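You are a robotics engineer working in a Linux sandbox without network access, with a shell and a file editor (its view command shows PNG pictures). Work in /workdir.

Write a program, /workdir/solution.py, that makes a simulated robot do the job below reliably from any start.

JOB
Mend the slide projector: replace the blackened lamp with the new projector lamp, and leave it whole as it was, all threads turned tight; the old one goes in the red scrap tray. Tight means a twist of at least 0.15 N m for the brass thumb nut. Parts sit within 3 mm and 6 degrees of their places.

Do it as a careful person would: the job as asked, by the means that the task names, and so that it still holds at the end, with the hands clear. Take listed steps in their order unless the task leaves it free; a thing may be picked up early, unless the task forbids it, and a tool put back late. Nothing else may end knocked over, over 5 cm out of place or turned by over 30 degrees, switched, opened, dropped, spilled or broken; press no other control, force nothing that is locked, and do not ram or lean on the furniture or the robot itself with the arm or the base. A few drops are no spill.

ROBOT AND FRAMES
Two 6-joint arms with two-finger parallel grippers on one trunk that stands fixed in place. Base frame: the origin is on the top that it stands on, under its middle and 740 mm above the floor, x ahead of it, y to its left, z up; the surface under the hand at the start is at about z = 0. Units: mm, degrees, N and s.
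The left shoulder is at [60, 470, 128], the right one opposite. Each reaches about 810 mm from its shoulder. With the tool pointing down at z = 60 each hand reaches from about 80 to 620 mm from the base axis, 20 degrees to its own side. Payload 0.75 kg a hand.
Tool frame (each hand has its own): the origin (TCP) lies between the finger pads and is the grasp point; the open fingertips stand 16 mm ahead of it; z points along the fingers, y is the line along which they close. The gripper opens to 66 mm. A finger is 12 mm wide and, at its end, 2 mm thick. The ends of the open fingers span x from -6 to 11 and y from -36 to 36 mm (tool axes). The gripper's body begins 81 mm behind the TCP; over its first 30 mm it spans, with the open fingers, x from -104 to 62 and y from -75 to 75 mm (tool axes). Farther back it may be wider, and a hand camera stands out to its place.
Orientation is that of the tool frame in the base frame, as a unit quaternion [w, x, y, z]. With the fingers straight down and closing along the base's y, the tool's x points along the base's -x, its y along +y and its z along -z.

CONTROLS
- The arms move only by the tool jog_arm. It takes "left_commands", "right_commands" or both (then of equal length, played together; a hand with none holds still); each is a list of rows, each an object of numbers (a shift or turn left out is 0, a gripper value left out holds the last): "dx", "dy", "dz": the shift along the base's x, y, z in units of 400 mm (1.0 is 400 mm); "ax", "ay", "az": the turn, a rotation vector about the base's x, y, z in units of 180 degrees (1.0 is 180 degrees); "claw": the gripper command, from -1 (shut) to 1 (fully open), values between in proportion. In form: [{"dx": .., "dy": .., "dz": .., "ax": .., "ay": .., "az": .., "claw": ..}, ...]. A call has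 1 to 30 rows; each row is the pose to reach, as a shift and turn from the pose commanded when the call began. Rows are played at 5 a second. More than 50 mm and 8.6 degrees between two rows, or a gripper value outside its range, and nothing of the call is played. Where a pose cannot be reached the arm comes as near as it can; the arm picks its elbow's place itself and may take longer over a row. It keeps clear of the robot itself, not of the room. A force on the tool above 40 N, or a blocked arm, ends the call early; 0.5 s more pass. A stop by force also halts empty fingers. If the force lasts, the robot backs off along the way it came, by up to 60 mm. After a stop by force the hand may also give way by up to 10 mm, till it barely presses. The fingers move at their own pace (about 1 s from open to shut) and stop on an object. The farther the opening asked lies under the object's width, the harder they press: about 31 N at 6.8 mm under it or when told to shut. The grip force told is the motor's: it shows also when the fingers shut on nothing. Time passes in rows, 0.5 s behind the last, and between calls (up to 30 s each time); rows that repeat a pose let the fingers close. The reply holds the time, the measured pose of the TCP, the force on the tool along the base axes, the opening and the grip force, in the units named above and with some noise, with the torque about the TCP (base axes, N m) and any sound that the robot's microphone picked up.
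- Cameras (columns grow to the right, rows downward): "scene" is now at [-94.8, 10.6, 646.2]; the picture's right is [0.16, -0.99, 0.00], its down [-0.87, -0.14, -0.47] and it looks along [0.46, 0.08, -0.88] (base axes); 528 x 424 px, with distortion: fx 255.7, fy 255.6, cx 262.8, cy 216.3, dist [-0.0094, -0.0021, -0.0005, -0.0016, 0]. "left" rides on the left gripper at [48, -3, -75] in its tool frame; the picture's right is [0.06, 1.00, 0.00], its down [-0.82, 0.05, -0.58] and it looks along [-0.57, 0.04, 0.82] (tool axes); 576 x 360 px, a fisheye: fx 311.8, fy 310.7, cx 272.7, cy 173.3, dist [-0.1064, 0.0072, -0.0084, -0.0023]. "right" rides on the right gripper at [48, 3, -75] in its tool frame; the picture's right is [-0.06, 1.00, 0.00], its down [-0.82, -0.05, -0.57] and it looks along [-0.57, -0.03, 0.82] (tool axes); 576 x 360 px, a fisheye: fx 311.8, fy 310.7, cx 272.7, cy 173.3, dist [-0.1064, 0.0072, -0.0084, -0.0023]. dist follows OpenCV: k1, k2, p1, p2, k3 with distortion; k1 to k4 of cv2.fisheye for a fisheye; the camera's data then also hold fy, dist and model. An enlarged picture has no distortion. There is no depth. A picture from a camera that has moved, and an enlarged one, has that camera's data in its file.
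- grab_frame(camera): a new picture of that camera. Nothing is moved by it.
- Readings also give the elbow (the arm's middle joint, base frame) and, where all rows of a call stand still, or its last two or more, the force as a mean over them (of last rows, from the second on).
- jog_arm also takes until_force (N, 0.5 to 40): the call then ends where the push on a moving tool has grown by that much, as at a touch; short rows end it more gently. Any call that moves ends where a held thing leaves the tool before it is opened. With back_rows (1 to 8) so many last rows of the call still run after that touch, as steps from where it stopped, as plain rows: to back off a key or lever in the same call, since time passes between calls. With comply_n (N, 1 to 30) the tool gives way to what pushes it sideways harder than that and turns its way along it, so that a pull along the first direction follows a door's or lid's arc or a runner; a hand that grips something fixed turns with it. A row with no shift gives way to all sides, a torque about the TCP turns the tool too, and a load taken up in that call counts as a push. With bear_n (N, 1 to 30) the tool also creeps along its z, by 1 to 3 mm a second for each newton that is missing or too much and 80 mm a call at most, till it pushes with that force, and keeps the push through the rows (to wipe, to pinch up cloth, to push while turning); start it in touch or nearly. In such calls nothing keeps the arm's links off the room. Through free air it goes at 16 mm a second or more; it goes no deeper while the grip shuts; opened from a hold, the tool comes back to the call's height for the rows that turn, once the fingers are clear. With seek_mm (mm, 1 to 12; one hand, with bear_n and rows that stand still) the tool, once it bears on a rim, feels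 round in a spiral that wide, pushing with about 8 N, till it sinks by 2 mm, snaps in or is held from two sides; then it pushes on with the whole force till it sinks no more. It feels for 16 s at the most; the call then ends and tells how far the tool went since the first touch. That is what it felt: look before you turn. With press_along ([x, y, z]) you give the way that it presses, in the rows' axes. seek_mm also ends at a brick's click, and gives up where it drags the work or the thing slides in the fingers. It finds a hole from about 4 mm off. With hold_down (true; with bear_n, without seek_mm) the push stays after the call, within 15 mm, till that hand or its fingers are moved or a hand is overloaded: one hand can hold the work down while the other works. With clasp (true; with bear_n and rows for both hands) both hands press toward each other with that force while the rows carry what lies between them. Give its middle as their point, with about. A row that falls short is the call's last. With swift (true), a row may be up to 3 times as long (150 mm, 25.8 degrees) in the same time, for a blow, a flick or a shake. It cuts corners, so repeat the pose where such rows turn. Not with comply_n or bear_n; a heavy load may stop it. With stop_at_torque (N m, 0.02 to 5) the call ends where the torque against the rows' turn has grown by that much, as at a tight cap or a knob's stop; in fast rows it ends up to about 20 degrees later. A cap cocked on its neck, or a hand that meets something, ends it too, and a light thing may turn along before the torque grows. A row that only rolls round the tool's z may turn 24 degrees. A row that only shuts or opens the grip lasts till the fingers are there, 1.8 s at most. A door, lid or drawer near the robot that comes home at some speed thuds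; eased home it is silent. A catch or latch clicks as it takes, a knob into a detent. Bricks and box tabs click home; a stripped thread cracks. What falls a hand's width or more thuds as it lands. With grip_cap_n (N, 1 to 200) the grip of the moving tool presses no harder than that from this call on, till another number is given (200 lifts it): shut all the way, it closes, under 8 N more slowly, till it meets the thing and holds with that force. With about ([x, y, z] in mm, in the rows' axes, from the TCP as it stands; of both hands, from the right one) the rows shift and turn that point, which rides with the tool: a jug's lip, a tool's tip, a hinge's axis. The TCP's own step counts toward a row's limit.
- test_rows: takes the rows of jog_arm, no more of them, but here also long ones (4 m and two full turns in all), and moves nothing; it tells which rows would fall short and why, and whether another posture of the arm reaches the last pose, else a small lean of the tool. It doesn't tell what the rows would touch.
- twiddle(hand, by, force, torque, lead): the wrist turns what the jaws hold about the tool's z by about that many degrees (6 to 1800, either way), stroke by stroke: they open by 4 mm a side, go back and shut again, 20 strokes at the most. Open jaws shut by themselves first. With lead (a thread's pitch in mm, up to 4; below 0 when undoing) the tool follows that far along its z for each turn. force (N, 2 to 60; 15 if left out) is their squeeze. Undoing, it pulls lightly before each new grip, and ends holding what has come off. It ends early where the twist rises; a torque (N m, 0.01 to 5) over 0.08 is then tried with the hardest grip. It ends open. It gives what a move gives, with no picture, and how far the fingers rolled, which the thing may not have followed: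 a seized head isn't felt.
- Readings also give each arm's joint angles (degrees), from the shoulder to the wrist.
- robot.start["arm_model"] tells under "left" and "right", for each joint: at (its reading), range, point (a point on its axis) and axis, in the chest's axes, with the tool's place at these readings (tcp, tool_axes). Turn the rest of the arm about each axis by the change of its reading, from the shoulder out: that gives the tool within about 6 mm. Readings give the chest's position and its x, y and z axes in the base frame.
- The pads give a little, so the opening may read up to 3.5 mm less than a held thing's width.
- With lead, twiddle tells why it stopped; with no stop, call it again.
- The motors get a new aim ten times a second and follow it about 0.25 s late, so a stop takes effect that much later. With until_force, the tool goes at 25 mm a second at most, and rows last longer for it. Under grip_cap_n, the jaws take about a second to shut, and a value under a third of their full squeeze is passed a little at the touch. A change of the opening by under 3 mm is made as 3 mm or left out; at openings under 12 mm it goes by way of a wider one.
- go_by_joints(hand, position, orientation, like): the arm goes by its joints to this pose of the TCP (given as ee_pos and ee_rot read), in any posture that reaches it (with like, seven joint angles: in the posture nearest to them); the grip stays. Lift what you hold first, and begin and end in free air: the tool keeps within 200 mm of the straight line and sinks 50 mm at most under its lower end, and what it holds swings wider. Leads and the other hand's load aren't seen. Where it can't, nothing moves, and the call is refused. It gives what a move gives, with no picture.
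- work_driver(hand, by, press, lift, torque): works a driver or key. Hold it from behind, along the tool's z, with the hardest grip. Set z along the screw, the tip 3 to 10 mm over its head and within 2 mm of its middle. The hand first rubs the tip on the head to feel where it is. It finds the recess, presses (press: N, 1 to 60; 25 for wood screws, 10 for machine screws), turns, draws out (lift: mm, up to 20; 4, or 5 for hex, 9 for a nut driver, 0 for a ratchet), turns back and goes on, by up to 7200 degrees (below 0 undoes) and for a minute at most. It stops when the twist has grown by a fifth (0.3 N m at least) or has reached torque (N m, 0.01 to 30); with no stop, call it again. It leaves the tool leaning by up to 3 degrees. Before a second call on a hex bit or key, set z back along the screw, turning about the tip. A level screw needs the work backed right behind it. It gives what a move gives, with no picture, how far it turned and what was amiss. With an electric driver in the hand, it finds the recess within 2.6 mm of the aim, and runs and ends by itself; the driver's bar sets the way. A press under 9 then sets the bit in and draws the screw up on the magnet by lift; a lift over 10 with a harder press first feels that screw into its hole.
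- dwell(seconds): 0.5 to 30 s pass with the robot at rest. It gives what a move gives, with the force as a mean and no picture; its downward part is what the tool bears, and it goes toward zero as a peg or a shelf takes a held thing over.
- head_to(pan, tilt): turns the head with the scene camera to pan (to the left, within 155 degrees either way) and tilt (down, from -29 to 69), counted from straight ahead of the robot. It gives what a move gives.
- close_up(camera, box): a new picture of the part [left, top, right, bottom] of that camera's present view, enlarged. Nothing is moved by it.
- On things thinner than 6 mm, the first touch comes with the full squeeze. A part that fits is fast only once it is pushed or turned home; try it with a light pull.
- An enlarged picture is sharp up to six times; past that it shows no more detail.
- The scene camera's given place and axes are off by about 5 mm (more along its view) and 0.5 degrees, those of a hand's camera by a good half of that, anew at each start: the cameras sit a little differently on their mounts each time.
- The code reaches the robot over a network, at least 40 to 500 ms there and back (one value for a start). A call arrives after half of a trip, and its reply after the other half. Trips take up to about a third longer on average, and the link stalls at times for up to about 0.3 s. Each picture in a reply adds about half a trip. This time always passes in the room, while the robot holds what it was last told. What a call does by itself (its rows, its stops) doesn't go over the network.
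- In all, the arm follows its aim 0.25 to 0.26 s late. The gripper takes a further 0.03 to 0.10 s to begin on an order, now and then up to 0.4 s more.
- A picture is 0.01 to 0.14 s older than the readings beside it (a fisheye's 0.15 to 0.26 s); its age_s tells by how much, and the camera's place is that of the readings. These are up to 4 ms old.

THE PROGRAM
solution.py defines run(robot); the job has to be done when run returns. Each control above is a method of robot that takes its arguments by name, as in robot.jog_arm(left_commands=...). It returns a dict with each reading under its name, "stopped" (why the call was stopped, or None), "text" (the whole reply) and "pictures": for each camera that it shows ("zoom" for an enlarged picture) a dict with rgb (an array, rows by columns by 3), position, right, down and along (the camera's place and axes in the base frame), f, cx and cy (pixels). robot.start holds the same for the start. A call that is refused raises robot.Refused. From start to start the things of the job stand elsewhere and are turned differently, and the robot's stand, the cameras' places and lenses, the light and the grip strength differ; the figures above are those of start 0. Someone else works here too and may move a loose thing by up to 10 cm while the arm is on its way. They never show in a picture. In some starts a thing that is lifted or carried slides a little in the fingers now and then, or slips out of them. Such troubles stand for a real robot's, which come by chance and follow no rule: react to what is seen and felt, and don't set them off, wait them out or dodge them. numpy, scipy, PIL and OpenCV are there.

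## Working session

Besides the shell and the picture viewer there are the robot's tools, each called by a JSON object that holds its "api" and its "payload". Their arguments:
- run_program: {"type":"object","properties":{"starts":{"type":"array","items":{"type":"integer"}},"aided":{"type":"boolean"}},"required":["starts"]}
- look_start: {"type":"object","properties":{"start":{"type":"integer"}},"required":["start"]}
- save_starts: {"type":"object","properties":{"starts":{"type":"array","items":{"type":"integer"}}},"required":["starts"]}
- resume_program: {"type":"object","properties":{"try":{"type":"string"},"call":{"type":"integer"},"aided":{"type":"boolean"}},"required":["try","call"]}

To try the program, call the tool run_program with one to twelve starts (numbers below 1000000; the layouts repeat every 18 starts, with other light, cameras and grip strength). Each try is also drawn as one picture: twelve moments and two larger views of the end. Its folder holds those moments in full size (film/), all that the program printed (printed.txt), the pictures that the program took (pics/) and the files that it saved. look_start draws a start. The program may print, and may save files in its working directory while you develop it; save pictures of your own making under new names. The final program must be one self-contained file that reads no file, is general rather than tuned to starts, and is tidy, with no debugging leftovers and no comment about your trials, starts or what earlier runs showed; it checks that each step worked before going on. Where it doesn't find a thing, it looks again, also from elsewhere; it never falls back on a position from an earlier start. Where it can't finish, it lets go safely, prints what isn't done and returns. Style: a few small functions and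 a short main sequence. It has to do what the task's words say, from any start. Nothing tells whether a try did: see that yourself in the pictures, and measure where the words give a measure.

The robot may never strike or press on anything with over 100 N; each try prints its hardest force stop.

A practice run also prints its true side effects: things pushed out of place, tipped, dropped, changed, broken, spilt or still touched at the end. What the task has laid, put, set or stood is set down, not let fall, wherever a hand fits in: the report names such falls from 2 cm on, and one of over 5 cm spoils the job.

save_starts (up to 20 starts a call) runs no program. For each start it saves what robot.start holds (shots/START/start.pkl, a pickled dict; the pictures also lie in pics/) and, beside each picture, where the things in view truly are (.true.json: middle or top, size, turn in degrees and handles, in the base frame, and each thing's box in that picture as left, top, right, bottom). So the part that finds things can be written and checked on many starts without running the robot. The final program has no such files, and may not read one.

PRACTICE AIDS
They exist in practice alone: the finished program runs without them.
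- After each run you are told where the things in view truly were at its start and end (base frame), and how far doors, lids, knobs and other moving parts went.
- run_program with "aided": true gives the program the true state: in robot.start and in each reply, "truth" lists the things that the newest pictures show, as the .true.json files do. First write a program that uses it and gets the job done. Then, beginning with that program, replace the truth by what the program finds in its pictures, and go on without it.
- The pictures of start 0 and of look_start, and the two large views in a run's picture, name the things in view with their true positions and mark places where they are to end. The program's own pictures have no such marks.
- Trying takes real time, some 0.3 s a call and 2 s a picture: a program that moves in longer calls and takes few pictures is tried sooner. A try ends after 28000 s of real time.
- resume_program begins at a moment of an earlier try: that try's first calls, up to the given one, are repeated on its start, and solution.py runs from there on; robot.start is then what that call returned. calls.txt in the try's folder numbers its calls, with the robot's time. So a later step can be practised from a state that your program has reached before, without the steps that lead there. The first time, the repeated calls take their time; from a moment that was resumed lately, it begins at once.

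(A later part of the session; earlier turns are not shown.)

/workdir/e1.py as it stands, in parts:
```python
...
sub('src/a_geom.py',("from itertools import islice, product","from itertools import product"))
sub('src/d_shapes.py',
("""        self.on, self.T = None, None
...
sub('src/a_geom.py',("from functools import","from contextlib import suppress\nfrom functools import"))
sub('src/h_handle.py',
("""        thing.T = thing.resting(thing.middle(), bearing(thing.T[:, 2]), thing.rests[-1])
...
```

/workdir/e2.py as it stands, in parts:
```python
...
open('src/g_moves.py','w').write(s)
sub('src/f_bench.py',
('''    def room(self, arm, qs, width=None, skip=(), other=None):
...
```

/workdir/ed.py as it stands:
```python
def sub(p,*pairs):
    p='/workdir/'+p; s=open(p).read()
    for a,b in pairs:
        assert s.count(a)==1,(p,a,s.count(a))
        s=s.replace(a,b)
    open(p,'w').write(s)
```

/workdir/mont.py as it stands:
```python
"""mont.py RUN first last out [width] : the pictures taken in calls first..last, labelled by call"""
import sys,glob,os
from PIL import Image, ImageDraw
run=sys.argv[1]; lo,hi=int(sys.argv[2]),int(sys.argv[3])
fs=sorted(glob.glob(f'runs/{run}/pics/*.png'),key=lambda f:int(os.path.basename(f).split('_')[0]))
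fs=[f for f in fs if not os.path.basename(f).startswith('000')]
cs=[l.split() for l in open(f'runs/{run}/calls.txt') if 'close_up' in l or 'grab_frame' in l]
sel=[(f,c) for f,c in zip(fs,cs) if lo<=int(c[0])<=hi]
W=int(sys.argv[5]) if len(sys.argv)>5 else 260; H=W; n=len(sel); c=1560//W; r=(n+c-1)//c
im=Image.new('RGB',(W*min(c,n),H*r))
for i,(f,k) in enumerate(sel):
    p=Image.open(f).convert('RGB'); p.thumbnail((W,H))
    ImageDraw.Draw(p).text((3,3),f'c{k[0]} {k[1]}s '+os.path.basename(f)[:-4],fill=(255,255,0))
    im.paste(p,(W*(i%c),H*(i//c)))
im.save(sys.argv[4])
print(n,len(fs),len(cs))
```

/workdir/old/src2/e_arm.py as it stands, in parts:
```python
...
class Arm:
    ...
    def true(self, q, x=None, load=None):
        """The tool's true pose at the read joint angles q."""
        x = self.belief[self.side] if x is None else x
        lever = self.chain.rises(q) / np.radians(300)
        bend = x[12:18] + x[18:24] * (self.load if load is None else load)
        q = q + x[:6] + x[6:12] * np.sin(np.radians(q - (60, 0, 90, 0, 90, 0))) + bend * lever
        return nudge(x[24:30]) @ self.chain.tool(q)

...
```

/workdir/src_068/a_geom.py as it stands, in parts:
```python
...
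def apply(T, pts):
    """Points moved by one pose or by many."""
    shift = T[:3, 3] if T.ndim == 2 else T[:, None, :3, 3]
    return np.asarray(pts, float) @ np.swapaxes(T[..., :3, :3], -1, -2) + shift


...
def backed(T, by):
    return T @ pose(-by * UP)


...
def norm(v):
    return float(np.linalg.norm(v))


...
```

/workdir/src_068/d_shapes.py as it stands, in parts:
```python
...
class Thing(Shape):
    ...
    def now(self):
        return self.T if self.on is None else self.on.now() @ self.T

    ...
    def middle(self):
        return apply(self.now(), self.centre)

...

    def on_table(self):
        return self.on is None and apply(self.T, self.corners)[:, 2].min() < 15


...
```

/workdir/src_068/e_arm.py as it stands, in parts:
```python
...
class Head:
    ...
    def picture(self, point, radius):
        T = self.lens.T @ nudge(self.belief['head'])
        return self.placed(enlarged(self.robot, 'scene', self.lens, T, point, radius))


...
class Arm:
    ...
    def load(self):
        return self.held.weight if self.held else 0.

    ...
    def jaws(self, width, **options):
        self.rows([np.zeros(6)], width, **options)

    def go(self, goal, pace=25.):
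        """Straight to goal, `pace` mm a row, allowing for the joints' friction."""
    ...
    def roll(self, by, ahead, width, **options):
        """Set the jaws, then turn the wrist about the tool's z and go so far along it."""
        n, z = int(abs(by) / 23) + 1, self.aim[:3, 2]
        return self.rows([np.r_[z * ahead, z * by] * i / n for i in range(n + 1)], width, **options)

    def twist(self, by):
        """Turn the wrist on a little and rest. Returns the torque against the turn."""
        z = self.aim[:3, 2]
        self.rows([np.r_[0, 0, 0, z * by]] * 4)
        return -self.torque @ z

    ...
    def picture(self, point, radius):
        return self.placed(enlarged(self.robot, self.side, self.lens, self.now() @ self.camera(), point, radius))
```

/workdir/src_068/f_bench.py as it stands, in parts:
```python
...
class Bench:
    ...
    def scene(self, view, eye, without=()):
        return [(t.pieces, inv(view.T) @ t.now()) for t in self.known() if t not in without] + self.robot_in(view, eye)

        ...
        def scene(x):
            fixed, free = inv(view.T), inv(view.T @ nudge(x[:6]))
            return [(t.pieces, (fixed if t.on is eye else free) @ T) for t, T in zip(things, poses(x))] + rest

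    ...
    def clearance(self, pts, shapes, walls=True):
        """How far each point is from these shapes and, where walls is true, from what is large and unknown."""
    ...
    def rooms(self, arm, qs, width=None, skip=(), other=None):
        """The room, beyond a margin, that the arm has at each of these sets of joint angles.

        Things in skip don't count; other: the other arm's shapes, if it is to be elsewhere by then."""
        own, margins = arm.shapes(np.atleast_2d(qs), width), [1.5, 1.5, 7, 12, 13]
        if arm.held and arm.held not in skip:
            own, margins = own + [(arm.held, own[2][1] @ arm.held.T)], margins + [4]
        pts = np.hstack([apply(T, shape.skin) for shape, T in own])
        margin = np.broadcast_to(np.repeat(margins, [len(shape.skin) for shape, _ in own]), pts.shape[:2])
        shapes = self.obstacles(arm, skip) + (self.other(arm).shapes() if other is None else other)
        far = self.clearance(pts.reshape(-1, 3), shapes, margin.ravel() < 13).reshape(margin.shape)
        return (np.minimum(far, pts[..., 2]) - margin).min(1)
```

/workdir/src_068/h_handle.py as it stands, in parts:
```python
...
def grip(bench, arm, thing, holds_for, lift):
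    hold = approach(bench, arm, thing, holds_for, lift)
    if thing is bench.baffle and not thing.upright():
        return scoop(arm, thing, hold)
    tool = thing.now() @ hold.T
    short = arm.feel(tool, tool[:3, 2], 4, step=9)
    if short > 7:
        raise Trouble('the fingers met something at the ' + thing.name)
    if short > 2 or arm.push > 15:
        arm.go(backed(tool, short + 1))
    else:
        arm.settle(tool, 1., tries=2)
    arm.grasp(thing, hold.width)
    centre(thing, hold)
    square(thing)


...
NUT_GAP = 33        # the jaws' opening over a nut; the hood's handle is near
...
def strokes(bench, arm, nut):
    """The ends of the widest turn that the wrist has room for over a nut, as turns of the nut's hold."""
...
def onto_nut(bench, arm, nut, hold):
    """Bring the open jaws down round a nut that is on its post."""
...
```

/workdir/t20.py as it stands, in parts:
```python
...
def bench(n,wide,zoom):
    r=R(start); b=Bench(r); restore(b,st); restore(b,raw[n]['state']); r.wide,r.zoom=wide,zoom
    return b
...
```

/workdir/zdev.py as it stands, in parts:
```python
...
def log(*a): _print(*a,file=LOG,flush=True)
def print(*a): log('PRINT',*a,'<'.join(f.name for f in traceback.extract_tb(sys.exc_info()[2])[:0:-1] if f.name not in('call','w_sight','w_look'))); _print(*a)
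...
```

```bash
cd /workdir && for f in $(ls -d runs/0[3-6]*/ ); do [ -f $f/log.txt ] && awk -v f=$f '/STEP 9 /{s=1} /STEP 10 /{s=0} s&&/-> heat baffle/&&!/inhand/{n++; if(n==2) a=$0} s&&/-> heat baffle/&&/inhand/{m++; if(m==1) b=$0} END{if(a!=""){sub(/.*baffle/,"",a); sub(/axis.*err/,"err",a); sub(/tilt.*/,"",a); sub(/.*inhand/,"",b); sub(/\] \[.*/,"]",b); print f,a,b}}' $f/log.txt; done | cut -c6-110 | tail -50
```

```text
038_start200030/  [119.7 277.8   7.1] err [ 3.3 -0.8  1.9]   [-0.1  0.1  4.5]
038_start200031/  [ 17.2 239.6   6.1] err [1.8 1.4 2.9]   [ 0.7 -0.3  2.5]
038_start200032/  [ 440.3 -522.     7.6] err [29.7 55.   1.4]   [-0.3  0.4  2.4]
038_start200033/  [339.1  41.3   7.5] err [-5.1  1.7  1.5]   [-0.9  0.   1.8]
039_start200024/  [120.4  79.1   8.1] err [-1.4  0.9  0.9]   [ 0.2 -1.   2.8]
041_start200019/  [222.4 293.2   7.6] err [ 5.6 -2.2  1.4]   [-0.8 -0.   2.6]
041_start200020/  [580.4 279.2   6.1] err [ 0.6 -1.2  2.9]   [0.  0.  5.6]
041_start200024/  [141.4  21.9   7.3] err [-3.4 -2.9  1.7]   [1.6 0.7 2.3]
041_start200028/  [ 297.  -401.2    6.2] err [3.  0.2 2.8]   [ 0.9 -1.   4.5]
041_start200030/  [ 99.2 283.    8.3] err [2.8 0.  0.7]   [-0.5  0.2  3.3]
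041_start200034/  [262.9 486.1   7.8] err [-5.9  0.9  1.2]   [ 1.9 -0.1  2.3]
041_start200035/  [360.9 279.    9.5] err [-1.9  1.  -0.5]   [-1.2  0.4  2.7]
041_start200036/  [357.3 398.8   5.7] err [-4.3  2.2  3.3]   [-0.3 -0.4  2.7]
041_start200039/  [260.3 500.5   6.9] err [-7.3  3.5  2.1]   [-0.4  0.1  1.2]
041_start200040/  [ -0.6 157.4   8.5] err [-2.4  5.6  0.5]   [-0.5 -0.   1.2]
041_start200043/  [261.  540.    8.3] err [-3.  -0.   0.7]   [ 1.2 -0.4  3.1]
041_start200050/  [ 240.2 -500.4    6.8] err [-2.2  0.4  2.2]   [ 0.3 -0.2  1.5]
042_start300009/  [222.4 281.6   5.5] err [1.6 2.4 3.5]   [-0.5  0.3  2.9]
042_start300010/  [136.4 242.1   9.5] err [ 0.6  1.9 -0.5]   [-0.   0.4  2.1]
042_start300011/  [-20.1 224.2   7.1] err [-2.9  1.8  1.9]   [-0.9 -0.1  1.8]
042_start300013/  [ 146.4 -275.1    9. ] err [-46.4 311.1   0. ]  
042_start300014/  [138.2  20.3   8.8] err [-3.2  0.7  0.2]   [ 0.1 -0.2  2. ]
042_start300015/  [200.9  19.2   9.3] err [-79.9 -38.2  -0.3]   [0.5 0.  1.2]
042_start300016/  [ 400.2 -200.6    8.6] err [-1.2 -0.4  0.4]   [0.5 0.1 4. ]
042_start300017/  [ 60.1 233.8   8.9] err [-3.1  2.2  0.1]   [-0.9  0.7  2.2]
042_start300019/  [339.5 480.1   9.3] err [-5.5  1.9 -0.3]   [0.6 0.4 1.8]
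042_start300021/  [201.7 300.7   9.4] err [ 3.3  0.3 -0.4]   [-1.  -0.2  2.6]
042_start300022/  [ 317.9 -260.5    6.7] err [-1.9 -4.5  2.3]   [0.9 0.6 4.1]
042_start300023/  [398.9 142.1   9.2] err [-3.9 -1.1 -0.2]   [-0.8  0.1  2.5]
046_start400014/  [379.2 199.1   8.6] err [-3.2  0.9  0.4]   [0.4 0.1 2.6]
046_start400015/  [360.4 279.7   8.5] err [0.6 0.3 0.5]   [-0.9 -0.   2.6]
046_start400016/  [360.7 380.3   6.5] err [-3.7  0.7  2.5]   [-0.6 -0.5  2.4]
046_start400020/  [  2.4 164.    6.2] err [-2.4  1.   2.8]   [ 1.9 -0.1  2.1]
046_start400021/  [281.7 379.5   9.9] err [-5.7  3.5 -0.9]   [ 1.  -0.4  7.1]
046_start400022/  [139.6  19.    9.1] err [ 0.4  1.  -0.1]   [-0.2  0.3  2. ]
046_start400023/  [179.6  40.9   8.9] err [-3.6  0.1  0.1]   [-1.1  0.6  1.3]
046_start400025/  [296.  537.3   5.9] err [-8.   0.7  3.1]   [-1.2  0.4  4.1]
046_start400026/  [ 320.8 -398.     9.7] err [ 5.2  2.  -0.7]   [-0.6  0.5  3.8]
046_start400027/  [541.4 139.8   9. ] err [-0.4  9.2  0. ]   [-0.2  0.3  3.6]
046_start400028/  [120.7 280.1   7.2] err [ 5.3 -2.1  1.8]   [ 0.  -0.1  2.2]
046_start400030/  [ 321.5 -260.7    8.9] err [-1.5 -0.3  0.1]   [1.1 1.1 2.6]
052_start200039/  [241.9 504.1   6. ] err [-6.9  2.9  3. ]   [-0.4 -0.1  1.5]
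052_start300013/  [-138.9  219.9    9.1] err [ 0.9  0.1 -0.1]   [0.9 0.  3.4]
052_start500004/  [380.1 199.8   9.1] err [-1.1  1.2 -0.1]   [0.  0.4 1.6]
052_start500014/  [ 402.1 -200.2    7.1] err [-0.1  1.2  1.9]   [-0.7 -0.6  4. ]
052_start500015/  [ 60.7 246.7   8.7] err [-3.7  3.3  0.3]   [0.6 0.5 3.5]
052_start500019/  [ 19.8 237.    9.4] err [ 4.2  1.  -0.4]   [1.4 0.  1.8]
052_start500021/  [339.5  41.    3.8] err [-2.5  1.   5.2]   [-0.   0.5  2.9]
052_start600015/  [219.2 280.8   5.7] err [3.8 0.2 3.3]   [0.5 0.8 1.4]
069_start700028/  [139.5  21.1   4.4] err [-0.5 -2.1  4.6]   [-1.3  0.4  7.7]
```

```bash
cd /workdir && sed -n '/STEP 11/,/STEP 13/p' runs/069_start700028/log.txt | grep "roll\|twist\|tighten\|TIGHTEN" | sed -E 's/ln\[[^]]*\]//; s/lag\[[^]]*\]//; s/F\[[^]]*\]//' | cut -c1-130
```

```text
775.2 r roll<spin_nut<screw_on P[ -0.3  37.2 194.2]  j6 -160   Mz0.08 w20.9/13.4  
779.0 r roll<screw_on<put_on P[  1.1  39.3 187.5]  j6 158   Mz-0.06 w32.9/0.0  
787.1 r roll<spin_nut<screw_on P[  0.2  37.2 197.7]  j6 -159   Mz0.08 w23.1/10.1  
790.9 r roll<screw_on<put_on P[ -0.2  36.3 198.9]  j6 158   Mz-0.03 w33.1/0.0  
796.9 r roll<spin_nut<screw_on P[ -0.4  37.4 193.6]  j6 -160   Mz0.07 w21.3/10.1  
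800.7 r roll<screw_on<put_on P[  3.3  38.3 193.7]  j6 158   Mz-0.04 w33.3/0.0  
807.3 r roll<spin_nut<screw_on P[ -1.7  37.8 193.3]  j6 -159   Mz0.07 w21.6/10.1  
811.1 r roll<screw_on<put_on P[ -2.   37.7 193.7]  j6 158   Mz-0.04 w32.6/0.2  
817.5 r roll<spin_nut<screw_on P[ -0.2  37.4 191.7]  j6 -159   Mz0.04 w21.4/9.7  
821.3 r roll<screw_on<put_on P[  2.1  38.  191.6]  j6 158   Mz-0.07 w32.5/0.1  
828.1 r roll<spin_nut<screw_on P[  0.6  37.  191.2]  j6 -159   Mz0.06 w21.6/9.8  
831.9 r roll<screw_on<put_on P[  0.1  36.6 191.2]  j6 158   Mz-0.02 w32.6/0.2  
838.7 r roll<spin_nut<screw_on P[ -0.4  38.1 190.9]  j6 -112   Mz-0.17 w21.7/10.2 stopped in row 15 (right hand): the torque grew 
842.1 r roll<screw_on<put_on P[ -1.2  39.4 188.8]  j6 160   Mz-0.04 w32.8/0.1  
844.3 r twist<tighten<tighten P[ -0.   37.8 188.5]  j6 156   Mz0.09 w32.8/0.1  
845.7 r twist<tighten<tighten P[  0.3  37.6 188.5]  j6 151   Mz0.1 w32.8/0.1  
847.1 r twist<tighten<tighten P[  0.4  37.7 188.5]  j6 146   Mz0.06 w32.8/0.0  
848.3 r jaws<tighten<tighten P[ -1.   36.8 188.5]  j6 146   Mz-0.02 w20.4/32.9  
849.1 r jaws<tighten<tighten P[ -1.   36.8 188.5]  j6 146   Mz0.06 w20.4/32.8  
850.5 r twist<tighten<tighten P[ -1.1  36.9 188.4]  j6 141   Mz0.2 w20.4/33.5  
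851.9 r twist<tighten<tighten P[ -1.1  36.9 188.4]  j6 137   Mz0.27 w20.4/32.9  
853.3 r twist<tighten<tighten P[ -1.1  36.9 188.4]  j6 132   Mz0.36 w20.4/33.3  
854.7 r twist<tighten<tighten P[ -1.2  36.9 188.4]  j6 127   Mz0.38 w20.4/33.1  
856.1 r twist<tighten<tighten P[ -1.2  36.9 188.4]  j6 122   Mz0.51 w20.4/32.7  
857.1 r jaws<tighten<tighten P[  0.3  36.4 188.2]  j6 121   Mz0.05 w33.4/0.0  
TIGHTEN 0.338
912.9 r roll<spin_nut<screw_on P[ -1.7 -38.3 192.6]  j6 -159   Mz0.11 w20.5/12.5  
916.7 r roll<screw_on<put_on P[  0.7 -35.9 188.8]  j6 159   Mz-0.06 w32.6/0.1  
923.7 r roll<spin_nut<screw_on P[ -0.9 -38.3 196.9]  j6 -159   Mz0.11 w23.0/10.2  
927.5 r roll<screw_on<put_on P[  1.  -38.9 196.9]  j6 159   Mz-0.03 w33.0/0.1  
935.2 r roll<spin_nut<screw_on P[ -0.4 -38.9 195.6]  j6 -159   Mz0.09 w23.1/9.6  
939.0 r roll<screw_on<put_on P[ -1.4 -39.4 195.9]  j6 159   Mz-0.02 w33.1/0.0  
947.6 r roll<spin_nut<screw_on P[ -0.6 -38.8 193. ]  j6 -159   Mz0.09 w21.4/10.1  
951.5 r roll<screw_on<put_on P[  2.3 -38.7 192.3]  j6 159   Mz-0.04 w33.4/0.2  
957.5 r roll<spin_nut<screw_on P[ -1.7 -38.  192.7]  j6 -159   Mz0.07 w21.4/9.9  
961.4 r roll<screw_on<put_on P[ -2.4 -37.8 192.7]  j6 159   Mz-0.04 w33.5/0.0  
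968.4 r roll<spin_nut<screw_on P[  0.1 -38.9 191.3]  j6 -159   Mz0.04 w21.4/10.2  
972.1 r roll<screw_on<put_on P[  3.  -39.1 190.5]  j6 159   Mz-0.05 w32.5/0.0  
979.1 r roll<spin_nut<screw_on P[ -0.1 -39.  184.8]  j6 -159   Mz0.14 w20.2/9.8  
983.0 r roll<screw_on<put_on P[  0.7 -36.1 182.6]  j6 159   Mz-0.07 w32.9/0.0  
987.5 r roll<spin_nut<screw_on P[ -0.8 -39.8 188.8]  j6 145   Mz-0.2 w21.2/9.2 stopped in row 4 (right hand): the torque grew by t
988.7 r roll<screw_on<put_on P[ -1.3 -39.4 189. ]  j6 161   Mz-0.04 w33.1/0.1  
992.6 r twist<tighten<tighten P[ -0.7 -38.4 189.5]  j6 156   Mz0.06 w33.1/0.1  
994.0 r twist<tighten<tighten P[ -0.7 -38.8 189.5]  j6 150   Mz0.06 w33.1/0.0  
995.4 r twist<tighten<tighten P[ -0.1 -38.8 189.8]  j6 145   Mz0.05 w33.1/0.0  
996.4 r jaws<tighten<tighten P[ -0.8 -39.7 189.7]  j6 145   Mz0.12 w20.8/33.7  
997.2 r jaws<tighten<tighten P[ -0.8 -39.7 189.7]  j6 145   Mz0.11 w20.8/32.8  
998.6 r twist<tighten<tighten P[ -0.9 -39.7 189.7]  j6 141   Mz0.2 w20.8/33.1  
1000.0 r twist<tighten<tighten P[ -0.9 -39.8 189.6]  j6 136   Mz0.34 w20.8/32.6  
1001.4 r twist<tighten<tighten P[ -1.  -39.7 189.3]  j6 131   Mz0.32 w20.8/33.5  
1002.8 r twist<tighten<tighten P[ -1.1 -39.6 188.9]  j6 126   Mz0.25 w20.5/32.6  
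1004.2 r twist<tighten<tighten P[ -1.2 -39.6 188.8]  j6 121   Mz0.34 w20.5/33.1  
1005.6 r twist<tighten<tighten P[ -1.3 -39.7 188.8]  j6 116   Mz0.38 w20.5/32.9  
1007.1 r twist<tighten<tighten P[ -1.4 -39.8 188.7]  j6 111   Mz0.43 w20.5/33.1  
1008.1 r jaws<tighten<tighten P[ -0.2 -41.2 188.5]  j6 110   Mz0.07 w33.5/0.0  
TIGHTEN 0.325
```

```bash
cd /workdir && grep -n "" runs/068_start700025/calls.txt | tail -175 | awk '{printf "%s %s;", $2, substr($4,1,3)}'; echo; python3 mont.py 068_start700025 560 760 pics/a.png 220
```

```text
723.5 go_;727.6 go_;727.7 clo;728.7 jog;729.9 jog;730.0 clo;731.1 jog;731.9 jog;732.7 jog;734.1 jog;734.9 jog;736.8 jog;737.6 jog;738.8 jog;738.9 clo;740.9 jog;741.6 go_;746.0 jog;746.8 go_;749.2 jog;750.0 go_;750.1 clo;751.1 jog;751.2 clo;752.1 jog;752.9 jog;753.9 jog;754.6 jog;755.8 jog;756.6 jog;757.6 jog;762.0 jog;765.0 jog;765.7 jog;770.5 jog;773.7 jog;774.5 jog;779.5 jog;782.4 jog;783.2 jog;788.5 jog;791.5 jog;792.3 jog;797.0 jog;800.4 jog;801.2 jog;806.0 jog;809.0 jog;809.7 jog;814.3 jog;817.3 jog;818.1 jog;823.7 jog;826.7 jog;827.5 jog;832.3 jog;835.3 jog;836.0 jog;841.0 jog;844.0 jog;844.8 jog;845.6 jog;846.4 jog;851.3 jog;852.1 jog;853.1 jog;854.0 jog;855.0 jog;855.8 jog;856.8 jog;858.0 jog;859.1 jog;860.2 go_;863.1 go_;863.1 clo;864.6 jog;865.7 go_;867.6 go_;867.7 clo;868.6 jog;869.4 jog;870.2 jog;871.2 jog;872.1 jog;872.9 jog;874.8 jog;875.9 jog;876.9 jog;878.3 jog;879.7 jog;881.0 jog;882.4 jog;883.2 jog;884.6 jog;886.0 jog;887.3 jog;888.7 jog;890.1 jog;891.5 jog;892.9 jog;893.8 jog;895.0 jog;895.1 clo;896.3 jog;897.7 go_;900.4 go_;901.5 go_;901.5 clo;902.5 jog;903.7 jog;903.8 clo;904.7 jog;905.6 jog;906.6 jog;907.4 jog;908.2 jog;909.8 jog;910.6 jog;912.2 jog;912.9 jog;914.1 jog;914.2 clo;916.2 jog;917.0 go_;920.6 jog;921.3 go_;923.5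 jog;924.3 go_;924.4 clo;925.3 jog;925.4 clo;926.3 jog;927.5 jog;928.9 jog;929.9 jog;930.9 jog;932.5 jog;933.4 jog;938.6 jog;942.4 jog;943.2 jog;949.5 jog;953.4 jog;954.1 jog;961.5 jog;965.5 jog;966.3 jog;967.1 jog;971.5 jog;975.3 jog;976.1 jog;976.9 jog;983.8 jog;987.6 jog;988.4 jog;994.9 jog;998.7 jog;999.5 jog;1005.0 jog;1008.6 jog;1010.0 jog;1011.4 jog;1012.7 jog;1013.9 jog;1014.7 jog;1016.1 jog;1017.5 jog;1018.8 jog;1020.2 jog;1021.6 jog;1023.0 jog;1024.0 jog;1025.3 jog;1025.4 clo;1027.8 go_;
15 104 104
```

View /workdir/pics/a.png

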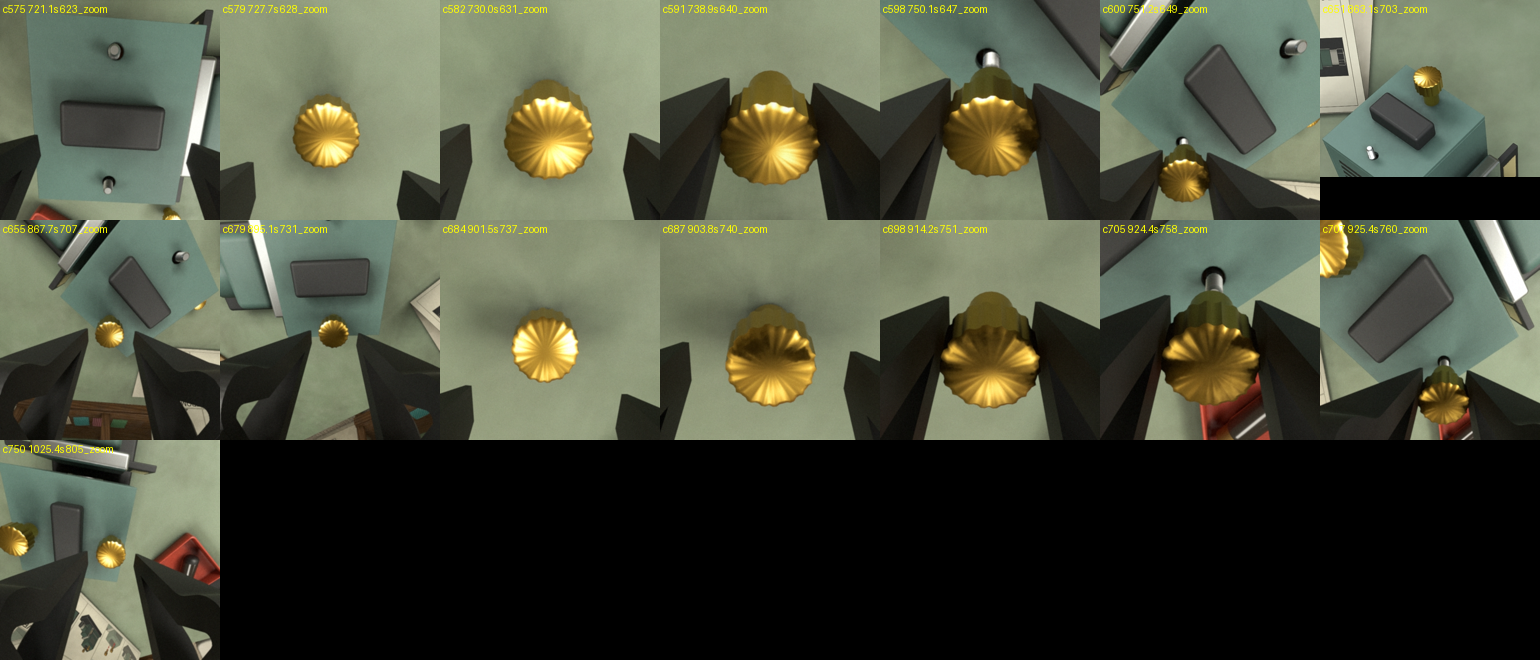

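```bash
cd /workdir; python3 -c "
import json,glob
d=json.load(open(glob.glob('shots/8/pics/*scene.true.json')[0]))
for x in (d if isinstance(d,list) else d.get('things',d)):
    if 'nut' in str(x) or 'hood' in str(x): print(x)
"; sed -n 90,140p zdev.py; cat xw.py | head -30
```

```text
{'name': 'lamp hood', 'centre': [304.0, -53.0, 107.0], 'size': [94.0, 106.0, 145.0], 'yaw': 102.0, 'tilt': 0, 'foot_top_z': [34.0, 179.0], 'box': [243, 154, 285, 212]}
{'name': 'brass thumb nut', 'centre': [341.0, -46.0, 178.0], 'size': [24.0, 24.0, 32.0], 'yaw': 102.0, 'tilt': 0, 'foot_top_z': [162.0, 194.0], 'box': [256, 151, 265, 163]}
{'name': 'brass thumb nut', 'centre': [267.0, -61.0, 178.0], 'size': [24.0, 24.0, 32.0], 'yaw': 102.0, 'tilt': 0, 'foot_top_z': [162.0, 194.0], 'box': [264, 171, 273, 183]}
    if full:
        s=b.robot.start; start={k:v for k,v in s.items() if k not in('pictures','truth')}; start['pictures']={k:dict(p,rgb=np.zeros(p['rgb'].shape[:2]+(0,),np.uint8)) for k,p in s['pictures'].items()}
        st.update(start=start,cov=b.belief.cov.copy(),holds=[[tuple(h) for h in t.holds] for t in (b.hood,b.baffle)],maps=(None if b.bare is None else np.float16(b.bare),None if b.bare is None else np.float16(b.to_wall)),reserved=[(SH.index(s),T) for s,T in b.reserved],head=bare(b.head.lens),
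          extra={k:v for k,v in b.__dict__.items() if isinstance(v,(int,float,bool))})
    return st
def restore(b,st):
    ids=b.things+b.arms; ob=lambda i:None if i is None else ids[i]
    b.belief.x=st['x']; b.main=ob(st['main'])
    for t,(o,T) in zip(b.things,st['things']): t.on,t.T=ob(o),T
    for a,d in zip(b.arms,st['arms']): a.__dict__.update(d); a.held=ob(d['held']); a.lag.gains,a.lag.cov=d.get('lagm',(a.lag.gains,a.lag.cov))
    if 'cov' in st:
        b.belief.cov=st['cov']; b.bare,b.to_wall=(np.float64(m) for m in st['maps']); b.reserved=[(SH[i],T) for i,T in st['reserved']]; b.head.lens.__dict__.update(st['head']); b.__dict__.update(st['extra'])
        for t,h in zip((b.hood,b.baffle),st['holds']): t.holds=[Hold(*x) for x in h]
def flush():
    pickle.dump(D.get('ims',[]),open('ims.pkl','wb'))
    pickle.dump(D.get('q',[]),open('q.pkl','wb'))
    if 'raw' in D: pickle.dump(D['raw'],open('raw.pkl','wb'))
_steps=steps_of; _Bench=Bench; _attempt=attempt; _run=run
def attempt(b,step,things,*a):
    i=D['i']=D['i']+1; log(f'===== STEP {i}',step.__name__,[getattr(t,'name','') for t in things],'t',D['t'],'cpu',round(time.process_time()))
    try: ok=_attempt(b,step,things,*a,**({'tries':OPT['tries']} if 'tries' in OPT and not a else {}))
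    except BaseException: log(traceback.format_exc()); raise
    finally: flush()
    b.robot.dwell(seconds=.5) if OPT.get('mark',0) else None
    D.setdefault('states',{})[i]=(D['n'],state(b)); pickle.dump(D['states'],open('states.pkl','wb')); log('CHECKPOINT',i,'calls',D['n'],ok); return ok
def run(robot):
    global Bench,steps_of
    st=pickle.loads(zlib.decompress(base64.b64decode(OPT['state']))) if 'state' in OPT else None
    if not st: pickle.dump({k:v for k,v in robot.start.items() if k!='truth'},open('start.pkl','wb'))
    first=OPT.get('first',0); D['i']=first-1; D['n']=OPT.get('calls',0)
    def make(r):
        b=D['b']=_Bench(r)
        if st: restore(b,st)
        return b
    Bench=make; steps_of=lambda b:_steps(b)[first:OPT.get('last',99)+1]
    try: _run(Proxy(robot,st['start'] if st else robot.start))
    finally: flush(); log('END t',D['t'],'cpu',round(time.process_time()))

STAR = [(1, 0), (-1, 0), (0, 1), (0, -1), (0.7, 0.7), (-0.7, -0.7), (0.7, -0.7), (-0.7, 0.7)]
def wig(bench, arm, goal, amp, push):
    short = lambda: arm.now()[2,3]-goal[2,3]
    R=bench.projector.now()[:3,:2]
    for k,way in enumerate(STAR):
        if short() < 1.5: return k
        arm.go(pose(amp*R@way) @ raised(goal, max(short() - push,-2)), 1.2)
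    return 8 if short()<1.5 else -1
def seek(bench, arm, goal):
    r=arm.robot.jog_arm(**{arm.side+'_commands':[{}]*2}, bear_n=6, seek_mm=4, press_along=[0,0,-1])
    arm.take_in(r); arm.aim=arm.chain.tool(arm.q + arm.lag(arm.q, arm.load(), 0))
    log('SEEK',r['time_s'],r['stopped'],[l for l in r['text'].split('\n') if l and not l.startswith(('left','right','chest','head','time_s','truth'))],(inv(bench.projector.T)@arm.now())[:3,3])
    return 0 if arm.now()[2,3]-goal[2,3]<1.5 else -1
def lower_in(bench, arm, turns):
    part = arm.held
    heights = np.linspace(0, CLEAR - part.seat[2, 3], 3)
    turn, qs = choose(turns, lambda a: rate_path(bench, arm, [seat_pose(bench, part, a, h) for h in heights], None, [part]), 'fit the ' + part.name)
    swing(bench, arm, qs[-1])
    bench.look(arm, part, 1.)
    lead = apply(part.T, (0, 0, 0))
    mouth=part.mouths[0]
    aim = lambda height: seat_pose(bench, part, turn, height)
    arm.go(aim(mouth + 6), 6); arm.adapt(); bench.sight(arm); arm.settle(aim(mouth + 3), 0.7, lead)
    log('TOP',arm.feel(aim(mouth - 4), -UP, 3.5, 2, 3))
    mouth=23; dice=np.random.default_rng(0); P=bench.projector.now()
    for i in range(20):
        off=np.r_[dice.normal(0,.6,2),0]; yaw=dice.normal(0,.6)
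        aim = lambda height: pose(off) @ seat_pose(bench, part, turn+yaw, height)
        arm.go(aim(mouth + 5), 6); arm.adapt(); arm.settle(aim(mouth + 3), 0.7, lead,2)
```

```bash
cd /workdir && sed -n '/STEP 1 /,/STEP 3 /p' runs/069_start700028/log.txt | grep "roll\|go<unscrew" | sed -E 's/ln\[[^]]*\]//; s/lag\[[^]]*\]//; s/F\[[^]]*\]//' | cut -c1-130; sed -n '/STEP 12/,/STEP 13/p' runs/069_start700028/log.txt | sed -n 28,75p | cut -c1-170
```

```text
61.5 r roll<spin_nut<unscrew P[ -0.9 -39.8 194.3]  j6 160   Mz-0.05 w22.8/18.7  
65.3 r roll<unscrew<take_off P[ -0.2 -38.6 196. ]  j6 -159   Mz0.05 w32.8/0.0  
70.3 r roll<spin_nut<unscrew P[ -1.5 -38.3 192.8]  j6 158   Mz-0.11 w22.8/18.0  
74.2 r roll<unscrew<take_off P[ -0.2 -37.6 188.9]  j6 -160   Mz0.02 w32.8/0.0  
79.2 r roll<spin_nut<unscrew P[ -0.5 -41.5 196.4]  j6 158   Mz-0.07 w22.8/18.4  
83.0 r roll<unscrew<take_off P[ -0.1 -39.5 198.2]  j6 -160   Mz0.04 w32.8/0.1  
89.6 r roll<spin_nut<unscrew P[ -0.9 -40.6 196.9]  j6 158   Mz-0.07 w22.8/20.6  
93.4 r roll<unscrew<take_off P[ -0.3 -38.2 199.7]  j6 -160   Mz0.07 w32.8/0.0  
98.4 r roll<spin_nut<unscrew P[ -1.3 -39.5 192.9]  j6 159   Mz-0.08 w21.1/19.2  
102.2 r roll<unscrew<take_off P[ -0.5 -37.4 190.8]  j6 -160   Mz0.04 w33.0/0.2  
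107.3 r roll<spin_nut<unscrew P[ -1.6 -38.9 198.8]  j6 159   Mz-0.07 w22.8/19.2  
111.1 r roll<unscrew<take_off P[ -0.7 -37.2 202.1]  j6 -160   Mz0.04 w32.8/0.0  
116.2 r roll<spin_nut<unscrew P[ -1.  -40.4 195.6]  j6 159   Mz-0.05 w21.3/18.8  
117.0 r go<unscrew<take_off P[ -1.3 -40.2 197.6]  j6 159   Mz-0.09 w21.3/19.1  
121.7 r roll<unscrew<take_off P[  0.4 -38.  193.5]  j6 -160   Mz-0.01 w33.1/0.1  
126.9 r roll<spin_nut<unscrew P[ -0.1 -38.6 204.3]  j6 159   Mz-0.04 w22.8/18.5  
127.8 r go<unscrew<take_off P[ -0.4 -37.8 206.3]  j6 159   Mz-0.08 w22.8/18.0  
132.4 r roll<unscrew<take_off P[  0.4 -38.1 202.8]  j6 -160   Mz0.05 w32.8/0.0  
137.7 r roll<spin_nut<unscrew P[  2.7 -45.2 199.3]  j6 159   Mz-0.18 w17.0/18.7  
138.6 r go<unscrew<take_off P[  3.  -48.2 198. ]  j6 159   Mz-0.03 w16.8/17.9  
143.5 r roll<unscrew<take_off P[ -0.4 -37.1 192.7]  j6 -160   Mz0.06 w32.9/0.0  
148.6 r roll<spin_nut<unscrew P[ -1.4 -40.3 203.8]  j6 159   Mz-0.02 w22.9/17.7  
149.4 r go<unscrew<take_off P[ -1.5 -39.4 206.2]  j6 159   Mz-0.02 w22.9/18.3  
200.2 r roll<spin_nut<unscrew P[ -1.7  37.  193.6]  j6 159   Mz-0.08 w21.2/19.4  
204.0 r roll<unscrew<take_off P[ -2.4  37.6 193.9]  j6 -160   Mz0.07 w33.1/0.0  
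209.0 r roll<spin_nut<unscrew P[ -1.   35.7 191.1]  j6 158   Mz-0.1 w20.4/18.9  
212.9 r roll<unscrew<take_off P[  2.8  37.6 191.5]  j6 -160   Mz0.07 w33.4/0.1  
217.7 r roll<spin_nut<unscrew P[ -1.7  37.  193.9]  j6 158   Mz-0.07 w20.8/18.7  
221.6 r roll<unscrew<take_off P[ -1.5  36.9 194.7]  j6 -160   Mz0.05 w32.8/0.1  
226.6 r roll<spin_nut<unscrew P[ -1.3  36.2 193. ]  j6 158   Mz-0.09 w20.3/19.4  
230.5 r roll<unscrew<take_off P[  1.6  38.7 194.1]  j6 -160   Mz0.05 w33.3/0.0  
235.5 r roll<spin_nut<unscrew P[ -1.6  36.2 196. ]  j6 159   Mz-0.07 w20.8/18.3  
239.3 r roll<unscrew<take_off P[ -2.1  37.1 196.6]  j6 -160   Mz0.06 w32.8/0.2  
244.1 r roll<spin_nut<unscrew P[ -1.1  35.9 195.7]  j6 158   Mz-0.04 w20.5/18.1  
248.0 r roll<unscrew<take_off P[  1.4  37.2 196.3]  j6 -160   Mz0.07 w32.5/0.1  
254.0 r roll<spin_nut<unscrew P[ -2.2  37.5 198.7]  j6 160   Mz-0.05 w20.8/17.7  
254.8 r go<unscrew<take_off P[ -2.8  38.1 203.5]  j6 160   Mz-0.05 w20.8/17.2  
895.9 r go<lower_in<screw_on P[ -0.8 -37.1 206.2] ln[1.  0.8] j6 160 lag[ 0.4 -2.9 18.6 -0.1] F[6.6, 10.5, 3.0] Mz-0.08 w20.8/18.3  
  FIT91 r sight<lower_in<screw_on 0.83 n749 0.1s cam [-0.6  1.7 -1.5  0.2  0.  -0.1] | thumb nut 0.83 [ 0.1  0.1 -0.  -0.1  0.1  0. ] | thumb nut 0.80 [-0.5 -0.3 -0.1  0.
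897.1 r go<settle<lower_in P[ -1.1 -37.5 204.1] ln[1.  0.6] j6 161 lag[ 0.8 -2.8 17.7 -0.3] F[4.5, 7.1, 1.5] Mz0.04 w20.8/18.0  
898.1 r go<settle<lower_in P[  0.9 -36.  202.4] ln[1.2 0.5] j6 160 lag[-3.3 -0.3 19.2 -0.1] F[6.5, 10.6, 2.7] Mz0.08 w20.8/17.9  
898.9 r go<settle<lower_in P[  0.9 -36.2 202.5] ln[1.2 0.5] j6 160 lag[ 3.7 -0.6 11.1 -0.7] F[-5.1, -5.7, -3.7] Mz-0.01 w20.8/17.6  
899.7 r go<settle<lower_in P[ -0.4 -37.1 202.7] ln[1.2 0.6] j6 160 lag[ 2.9  0.1 11.4 -0.4] F[-4.9, -7.1, -3.7] Mz-0.01 w20.8/18.1  
900.9 r go<feel<work_in P[  0.1 -37.3 200.2] ln[1.4 0.7] j6 160 lag[ 0.4 -3.2 18.9 -0.1] F[6.1, 10.5, 3.1] Mz-0.06 w20.8/18.0  
902.0 r go<feel<work_in P[ -0.7 -37.4 199.2] ln[1.3 0.5] j6 160 lag[-3.3  0.  16.9  0.5] F[7.2, 7.1, 2.5] Mz-0.04 w20.8/17.9  
902.8 r go<feel<work_in P[ -0.8 -37.5 196.8] ln[1.2 0.5] j6 160 lag[-3.3  0.3 16.3  0.5] F[5.1, 7.2, 2.5] Mz-0.07 w20.8/18.2  
903.8 r go<feel<screw_on P[ -1.2 -37.4 196.8] ln[1.2 0.5] j6 160 lag[-4.2  1.3 17.3  0.6] F[2.0, 0.3, -2.3] Mz0.0 w20.8/18.4  
906.4 r go<feel<screw_on P[ -1.4 -37.8 194.5] ln[1.2 0.4] j6 160 lag[-3.5  3.1  5.   0.7] F[3.7, 4.1, 9.0] Mz-0.06 w20.8/18.1  
907.3 r go<feel<screw_on P[ -1.4 -37.8 194.4] ln[1.3 0.3] j6 160 lag[-3.5  3.1  3.6  0.7] F[1.2, 0.4, 6.7] Mz-0.05 w20.8/18.0  
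912.9 r roll<spin_nut<screw_on P[ -1.7 -38.3 192.6] ln[1.2 0.5] j6 -159 lag[-4.1  3.3  4.4  0. ] F[1.4, 0.2, 6.8] Mz0.11 w20.5/12.5  
916.7 r roll<screw_on<put_on P[  0.7 -35.9 188.8] ln[1.  0.9] j6 159 lag[-1.3  1.5  8.2  1. ] F[-1.7, -2.1, -0.3] Mz-0.06 w32.6/0.1  
917.5 r go<settle<screw_on P[ -0.6 -37.6 197.7] ln[ 0.2 -0. ] j6 160 lag[-0.2  3.1  9.5  0.6] F[-5.8, -8.6, -3.3] Mz-0.1 w32.6/0.1  
923.7 r roll<spin_nut<screw_on P[ -0.9 -38.3 196.9] ln[-0.5 -0. ] j6 -159 lag[-1.   3.3  9.4 -0.1] F[0.6, -1.2, 3.4] Mz0.11 w23.0/10.2  
927.5 r roll<screw_on<put_on P[  1.  -38.9 196.9] ln[ 0.  -0.3] j6 159 lag[-1.2  1.3  9.4  1. ] F[-2.5, -4.4, -1.2] Mz-0.03 w33.0/0.1  
928.5 r go<settle<screw_on P[  0.  -38.7 196.1] ln[ 0.2 -0.1] j6 160 lag[ 0.5 -3.  18.4  0.1] F[5.8, 9.6, 2.2] Mz-0.06 w33.0/0.2  
935.2 r roll<spin_nut<screw_on P[ -0.4 -38.9 195.6] ln[ 0.3 -0.1] j6 -159 lag[ 0.1 -2.5 18.1 -0.7] F[6.7, 9.7, 2.0] Mz0.09 w23.1/9.6  
939.0 r roll<screw_on<put_on P[ -1.4 -39.4 195.9] ln[ 0.3 -0.1] j6 159 lag[-0.5 -1.6 17.8  0.6] F[6.2, 8.7, 2.2] Mz-0.02 w33.1/0.0  
939.8 r go<settle<screw_on P[ -1.  -38.9 195.9] ln[ 0.1 -0.2] j6 160 lag[-1.6  3.5  8.9  0.9] F[-5.7, -8.0, -3.9] Mz-0.09 w33.1/0.1  
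940.6 r go<settle<screw_on P[ -0.2 -38.5 194.7] ln[-0.   0.1] j6 160 lag[-2.6  3.9  9.5  0.7] F[-5.0, -8.3, -4.0] Mz-0.13 w33.1/0.1  
947.6 r roll<spin_nut<screw_on P[ -0.6 -38.8 193. ] ln[-0.4  0.4] j6 -159 lag[-3.   4.2 10.2 -0.1] F[2.1, -1.1, 2.6] Mz0.09 w21.4/10.1  
951.5 r roll<screw_on<put_on P[  2.3 -38.7 192.3] ln[ 0.1 -0. ] j6 159 lag[-2.4  1.4 11.   0.8] F[2.8, 3.7, 1.9] Mz-0.04 w33.4/0.2  
952.3 r go<settle<screw_on P[  0.9 -37.7 193.8] ln[-0.1  0.2] j6 160 lag[ 0.4 -4.4 18.2 -0.1] F[6.0, 9.4, 2.4] Mz-0.08 w33.4/0.0  
957.5 r roll<spin_nut<screw_on P[ -1.7 -38.  192.7] ln[0.  0.2] j6 -159 lag[-0.3 -2.  18.4 -0.9] F[-2.0, -2.1, -3.7] Mz0.07 w21.4/9.9  
961.4 r roll<screw_on<put_on P[ -2.4 -37.8 192.7] ln[-0.2  0.3] j6 159 lag[-0.2 -1.2 18.4  0.9] F[3.7, 4.3, -0.1] Mz-0.04 w33.5/0.0  
962.1 r go<settle<screw_on P[  0.3 -37.7 193.4] ln[ 0.  -0.3] j6 160 lag[-0.4  3.5  9.   0.8] F[-6.1, -8.9, -2.2] Mz-0.03 w33.5/0.0  
968.4 r roll<spin_nut<screw_on P[  0.1 -38.9 191.3] ln[-0.5  0.1] j6 -159 lag[-1.7  3.4 10.1 -0.4] F[-0.7, -2.4, 1.9] Mz0.04 w21.4/10.2  
972.1 r roll<screw_on<put_on P[  3.  -39.1 190.5] ln[ 0.  -0.4] j6 159 lag[-1.3  0.6 10.9  0.8] F[2.8, 3.3, 2.0] Mz-0.05 w32.5/0.0  
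972.9 r go<settle<screw_on P[ -1.2 -37.3 191.7] ln[-0.2  0.3] j6 160 lag[ 0.2 -3.1 18.4  0. ] F[6.0, 10.8, 3.2] Mz-0.07 w32.5/0.0  
973.7 r go<settle<screw_on P[ -0.3 -38.5 195.7] ln[ 0.1 -0.4] j6 160 lag[-2.5  2.2 20.9  0.1] F[-0.3, -1.3, -3.6] Mz0.07 w32.5/0.0  
974.8 r go<settle<screw_on P[  0.  -37.6 187.6] ln[-0.4  0.5] j6 160 lag[-2.9  2.   6.6  0.1] F[-0.9, -1.6, 0.6] Mz0.04 w32.5/0.1  
979.1 r roll<spin_nut<screw_on P[ -0.1 -39.  184.8] ln[-0.5  0.2] j6 -159 lag[-4.4  1.8  8.6 -0.4] F[0.9, -3.8, 0.5] Mz0.14 w20.2/9.8  
983.0 r roll<screw_on<put_on P[  0.7 -36.1 182.6] ln[-0.8  0.8] j6 159 lag[-1.4  1.6 10.7  1.1] F[-2.9, -3.7, -1.3] Mz-0.07 w32.9/0.0  
983.8 r go<settle<screw_on P[ -0.4 -36.8 192.7] ln[ 0.1 -0. ] j6 160 lag[ 2.6 -0.8 23.   0. ] F[-0.3, 1.3, -2.0] Mz-0.03 w32.9/0.0  
984.6 r go<settle<screw_on P[ -0.1 -38.5 194.6] ln[ 0.4 -0.4] j6 160 lag[2.8 0.6 6.6 0.2] F[-1.9, -2.8, -0.4] Mz-0.01 w32.9/0.0  
985.4 r go<settle<screw_on P[ -0.2 -38.9 190.1] ln[-0. -0.] j6 160 lag[2.1 0.8 9.2 0.2] F[-5.8, -8.0, -4.0] Mz0.0 w32.9/0.1  
987.5 r roll<spin_nut<screw_on P[ -0.8 -39.8 188.8] ln[-0.2  0.3] j6 145 lag[-0.1  0.4 13.1  0.1] F[1.6, 2.2, 0.6] Mz-0.2 w21.2/9.2 stopped in row 4 (right hand): the tor
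988.7 r roll<screw_on<put_on P[ -1.3 -39.4 189. ] ln[-0.4  0.5] j6 161 lag[ 0.2  1.  12.9 -0.3] F[-1.4, -2.6, -1.1] Mz-0.04 w33.1/0.1  
989.6 r go<settle<screw_on P[ -0.3 -37.4 188.6] ln[-0.4  0.3] j6 161 lag[-2.9  0.4 19.6 -0.8] F[7.5, 9.2, 2.9] Mz0.09 w33.1/0.0  
990.4 r go<settle<screw_on P[ -0.2 -37.  189.6] ln[-0.2  0.1] j6 160 lag[ 2.  -2.1 19.9 -1.4] F[4.7, 7.1, 1.0] Mz0.06 w33.1/0.1  
991.2 r go<settle<screw_on P[ -1.  -37.7 189.5] ln[-0.3  0.3] j6 160 lag[ 3.5  1.4 10.6 -1.4] F[-5.9, -7.4, -2.6] Mz0.04 w33.1/0.1  
992.6 r twist<tighten<tighten P[ -0.7 -38.4 189.5] ln[-0.1  0.2] j6 156 lag[ 2.9  1.  10.5 -1.7] F[-2.5, -4.2, -2.1] Mz0.06 w33.1/0.1  
994.0 r twist<tighten<tighten P[ -0.7 -38.8 189.5] ln[-0.   0.3] j6 150 lag[ 2.5  0.9 10.5 -1.4] F[-5.0, -5.6, -1.7] Mz0.06 w33.1/0.0  
995.4 r twist<tighten<tighten P[ -0.1 -38.8 189.8] ln[0.1 0.3] j6 145 lag[ 2.6  0.3 10.2 -1.5] F[-2.0, -2.9, -0.7] Mz0.05 w33.1/0.0  
996.4 r jaws<tighten<tighten P[ -0.8 -39.7 189.7] ln[-0.   0.4] j6 145 lag[ 1.6  0.8 10.3 -1.4] F[-2.8, -3.5, 0.4] Mz0.12 w20.8/33.7  
997.2 r jaws<tighten<tighten P[ -0.8 -39.7 189.7] ln[-0.   0.4] j6 145 lag[ 1.6  0.8 10.3 -1.4] F[-2.2, -3.5, 1.3] Mz0.11 w20.8/32.8  
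```

```bash
cd /workdir && python3 - <<'E'
from ed import sub
sub('src/f_bench.py',
("""        far = self.clearance(pts.reshape(-1, 3), shapes, margin.ravel() < 13).reshape(margin.shape)
        return (np.minimum(far, pts[..., 2]) - margin).min(1)""",
"""        far = self.clearance(pts.reshape(-1, 3), shapes, margin.ravel() < 13).reshape(margin.shape)
        table = min([0] + [t.lowest() for t in skip if t.on is None])
        return (np.minimum(far, pts[..., 2] - table) - margin).min(1)"""),
("""        Things in skip don't count; other: the other arm's shapes, if it is to be elsewhere by then.\"\"\"""",
"""        Things in skip don't count, but the table is no higher than where they were measured to lie;
        other: the other arm's shapes, if it is to be elsewhere by then.\"\"\""""))
sub('src/d_shapes.py',
("""    def on_table(self):
        return self.on is None and apply(self.T, self.corners)[:, 2].min() < 15
""","""    def lowest(self):
        return apply(self.now(), self.corners)[:, 2].min()

    def on_table(self):
        return self.on is None and self.lowest() < 15
"""))
sub('src/h_handle.py',("    if short > 7:\n","    if short > 9:\n"))
E
cat > xtq.py <<'E'

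def curve(bench, nut):
    arm = bench.main
    (_, hold), sweep = strokes(bench, arm, nut)
    onto_nut(bench, arm, nut, hold)
    arm.roll(130, 0, NUT_GAP)
    def yaw():
        arm.picture(nut.middle(), 30)
        c = min([x for x in D['truth'] if 'nut' in x['name']], key=lambda x: norm(np.array(x['centre']) - nut.middle()))
        return c['yaw'], c['centre'][2]
    log('CURVE idle', [round(arm.twist(5), 2) for _ in range(3)], [round(arm.twist(-5), 2) for _ in range(3)], yaw())
    arm.jaws(0, grip_cap_n=200); arm.jaws(0)
    for by, n in ((-5, 10), (-15, 2), (10, 4), (5, 14), (-5, 12)):
        for _ in range(n):
            t = arm.twist(by); log('CURVE', by, round(t, 2), 'j6', round(arm.q[5]), 'w', arm.width, yaw())
    arm.jaws(NUT_GAP); arm.go(backed(arm.now(), 35), 12)
_so = steps_of
def steps_of(bench):
    return _so(bench)[:13] + [('c', curve, (bench.nuts[1],)), ('c', curve, (bench.nuts[0],))]
E
python3 mk.py from=069_start700028:12 x=xtq.py tries=1 pics=0
```

```text
resume /workdir/runs/069_start700028 call 687
```

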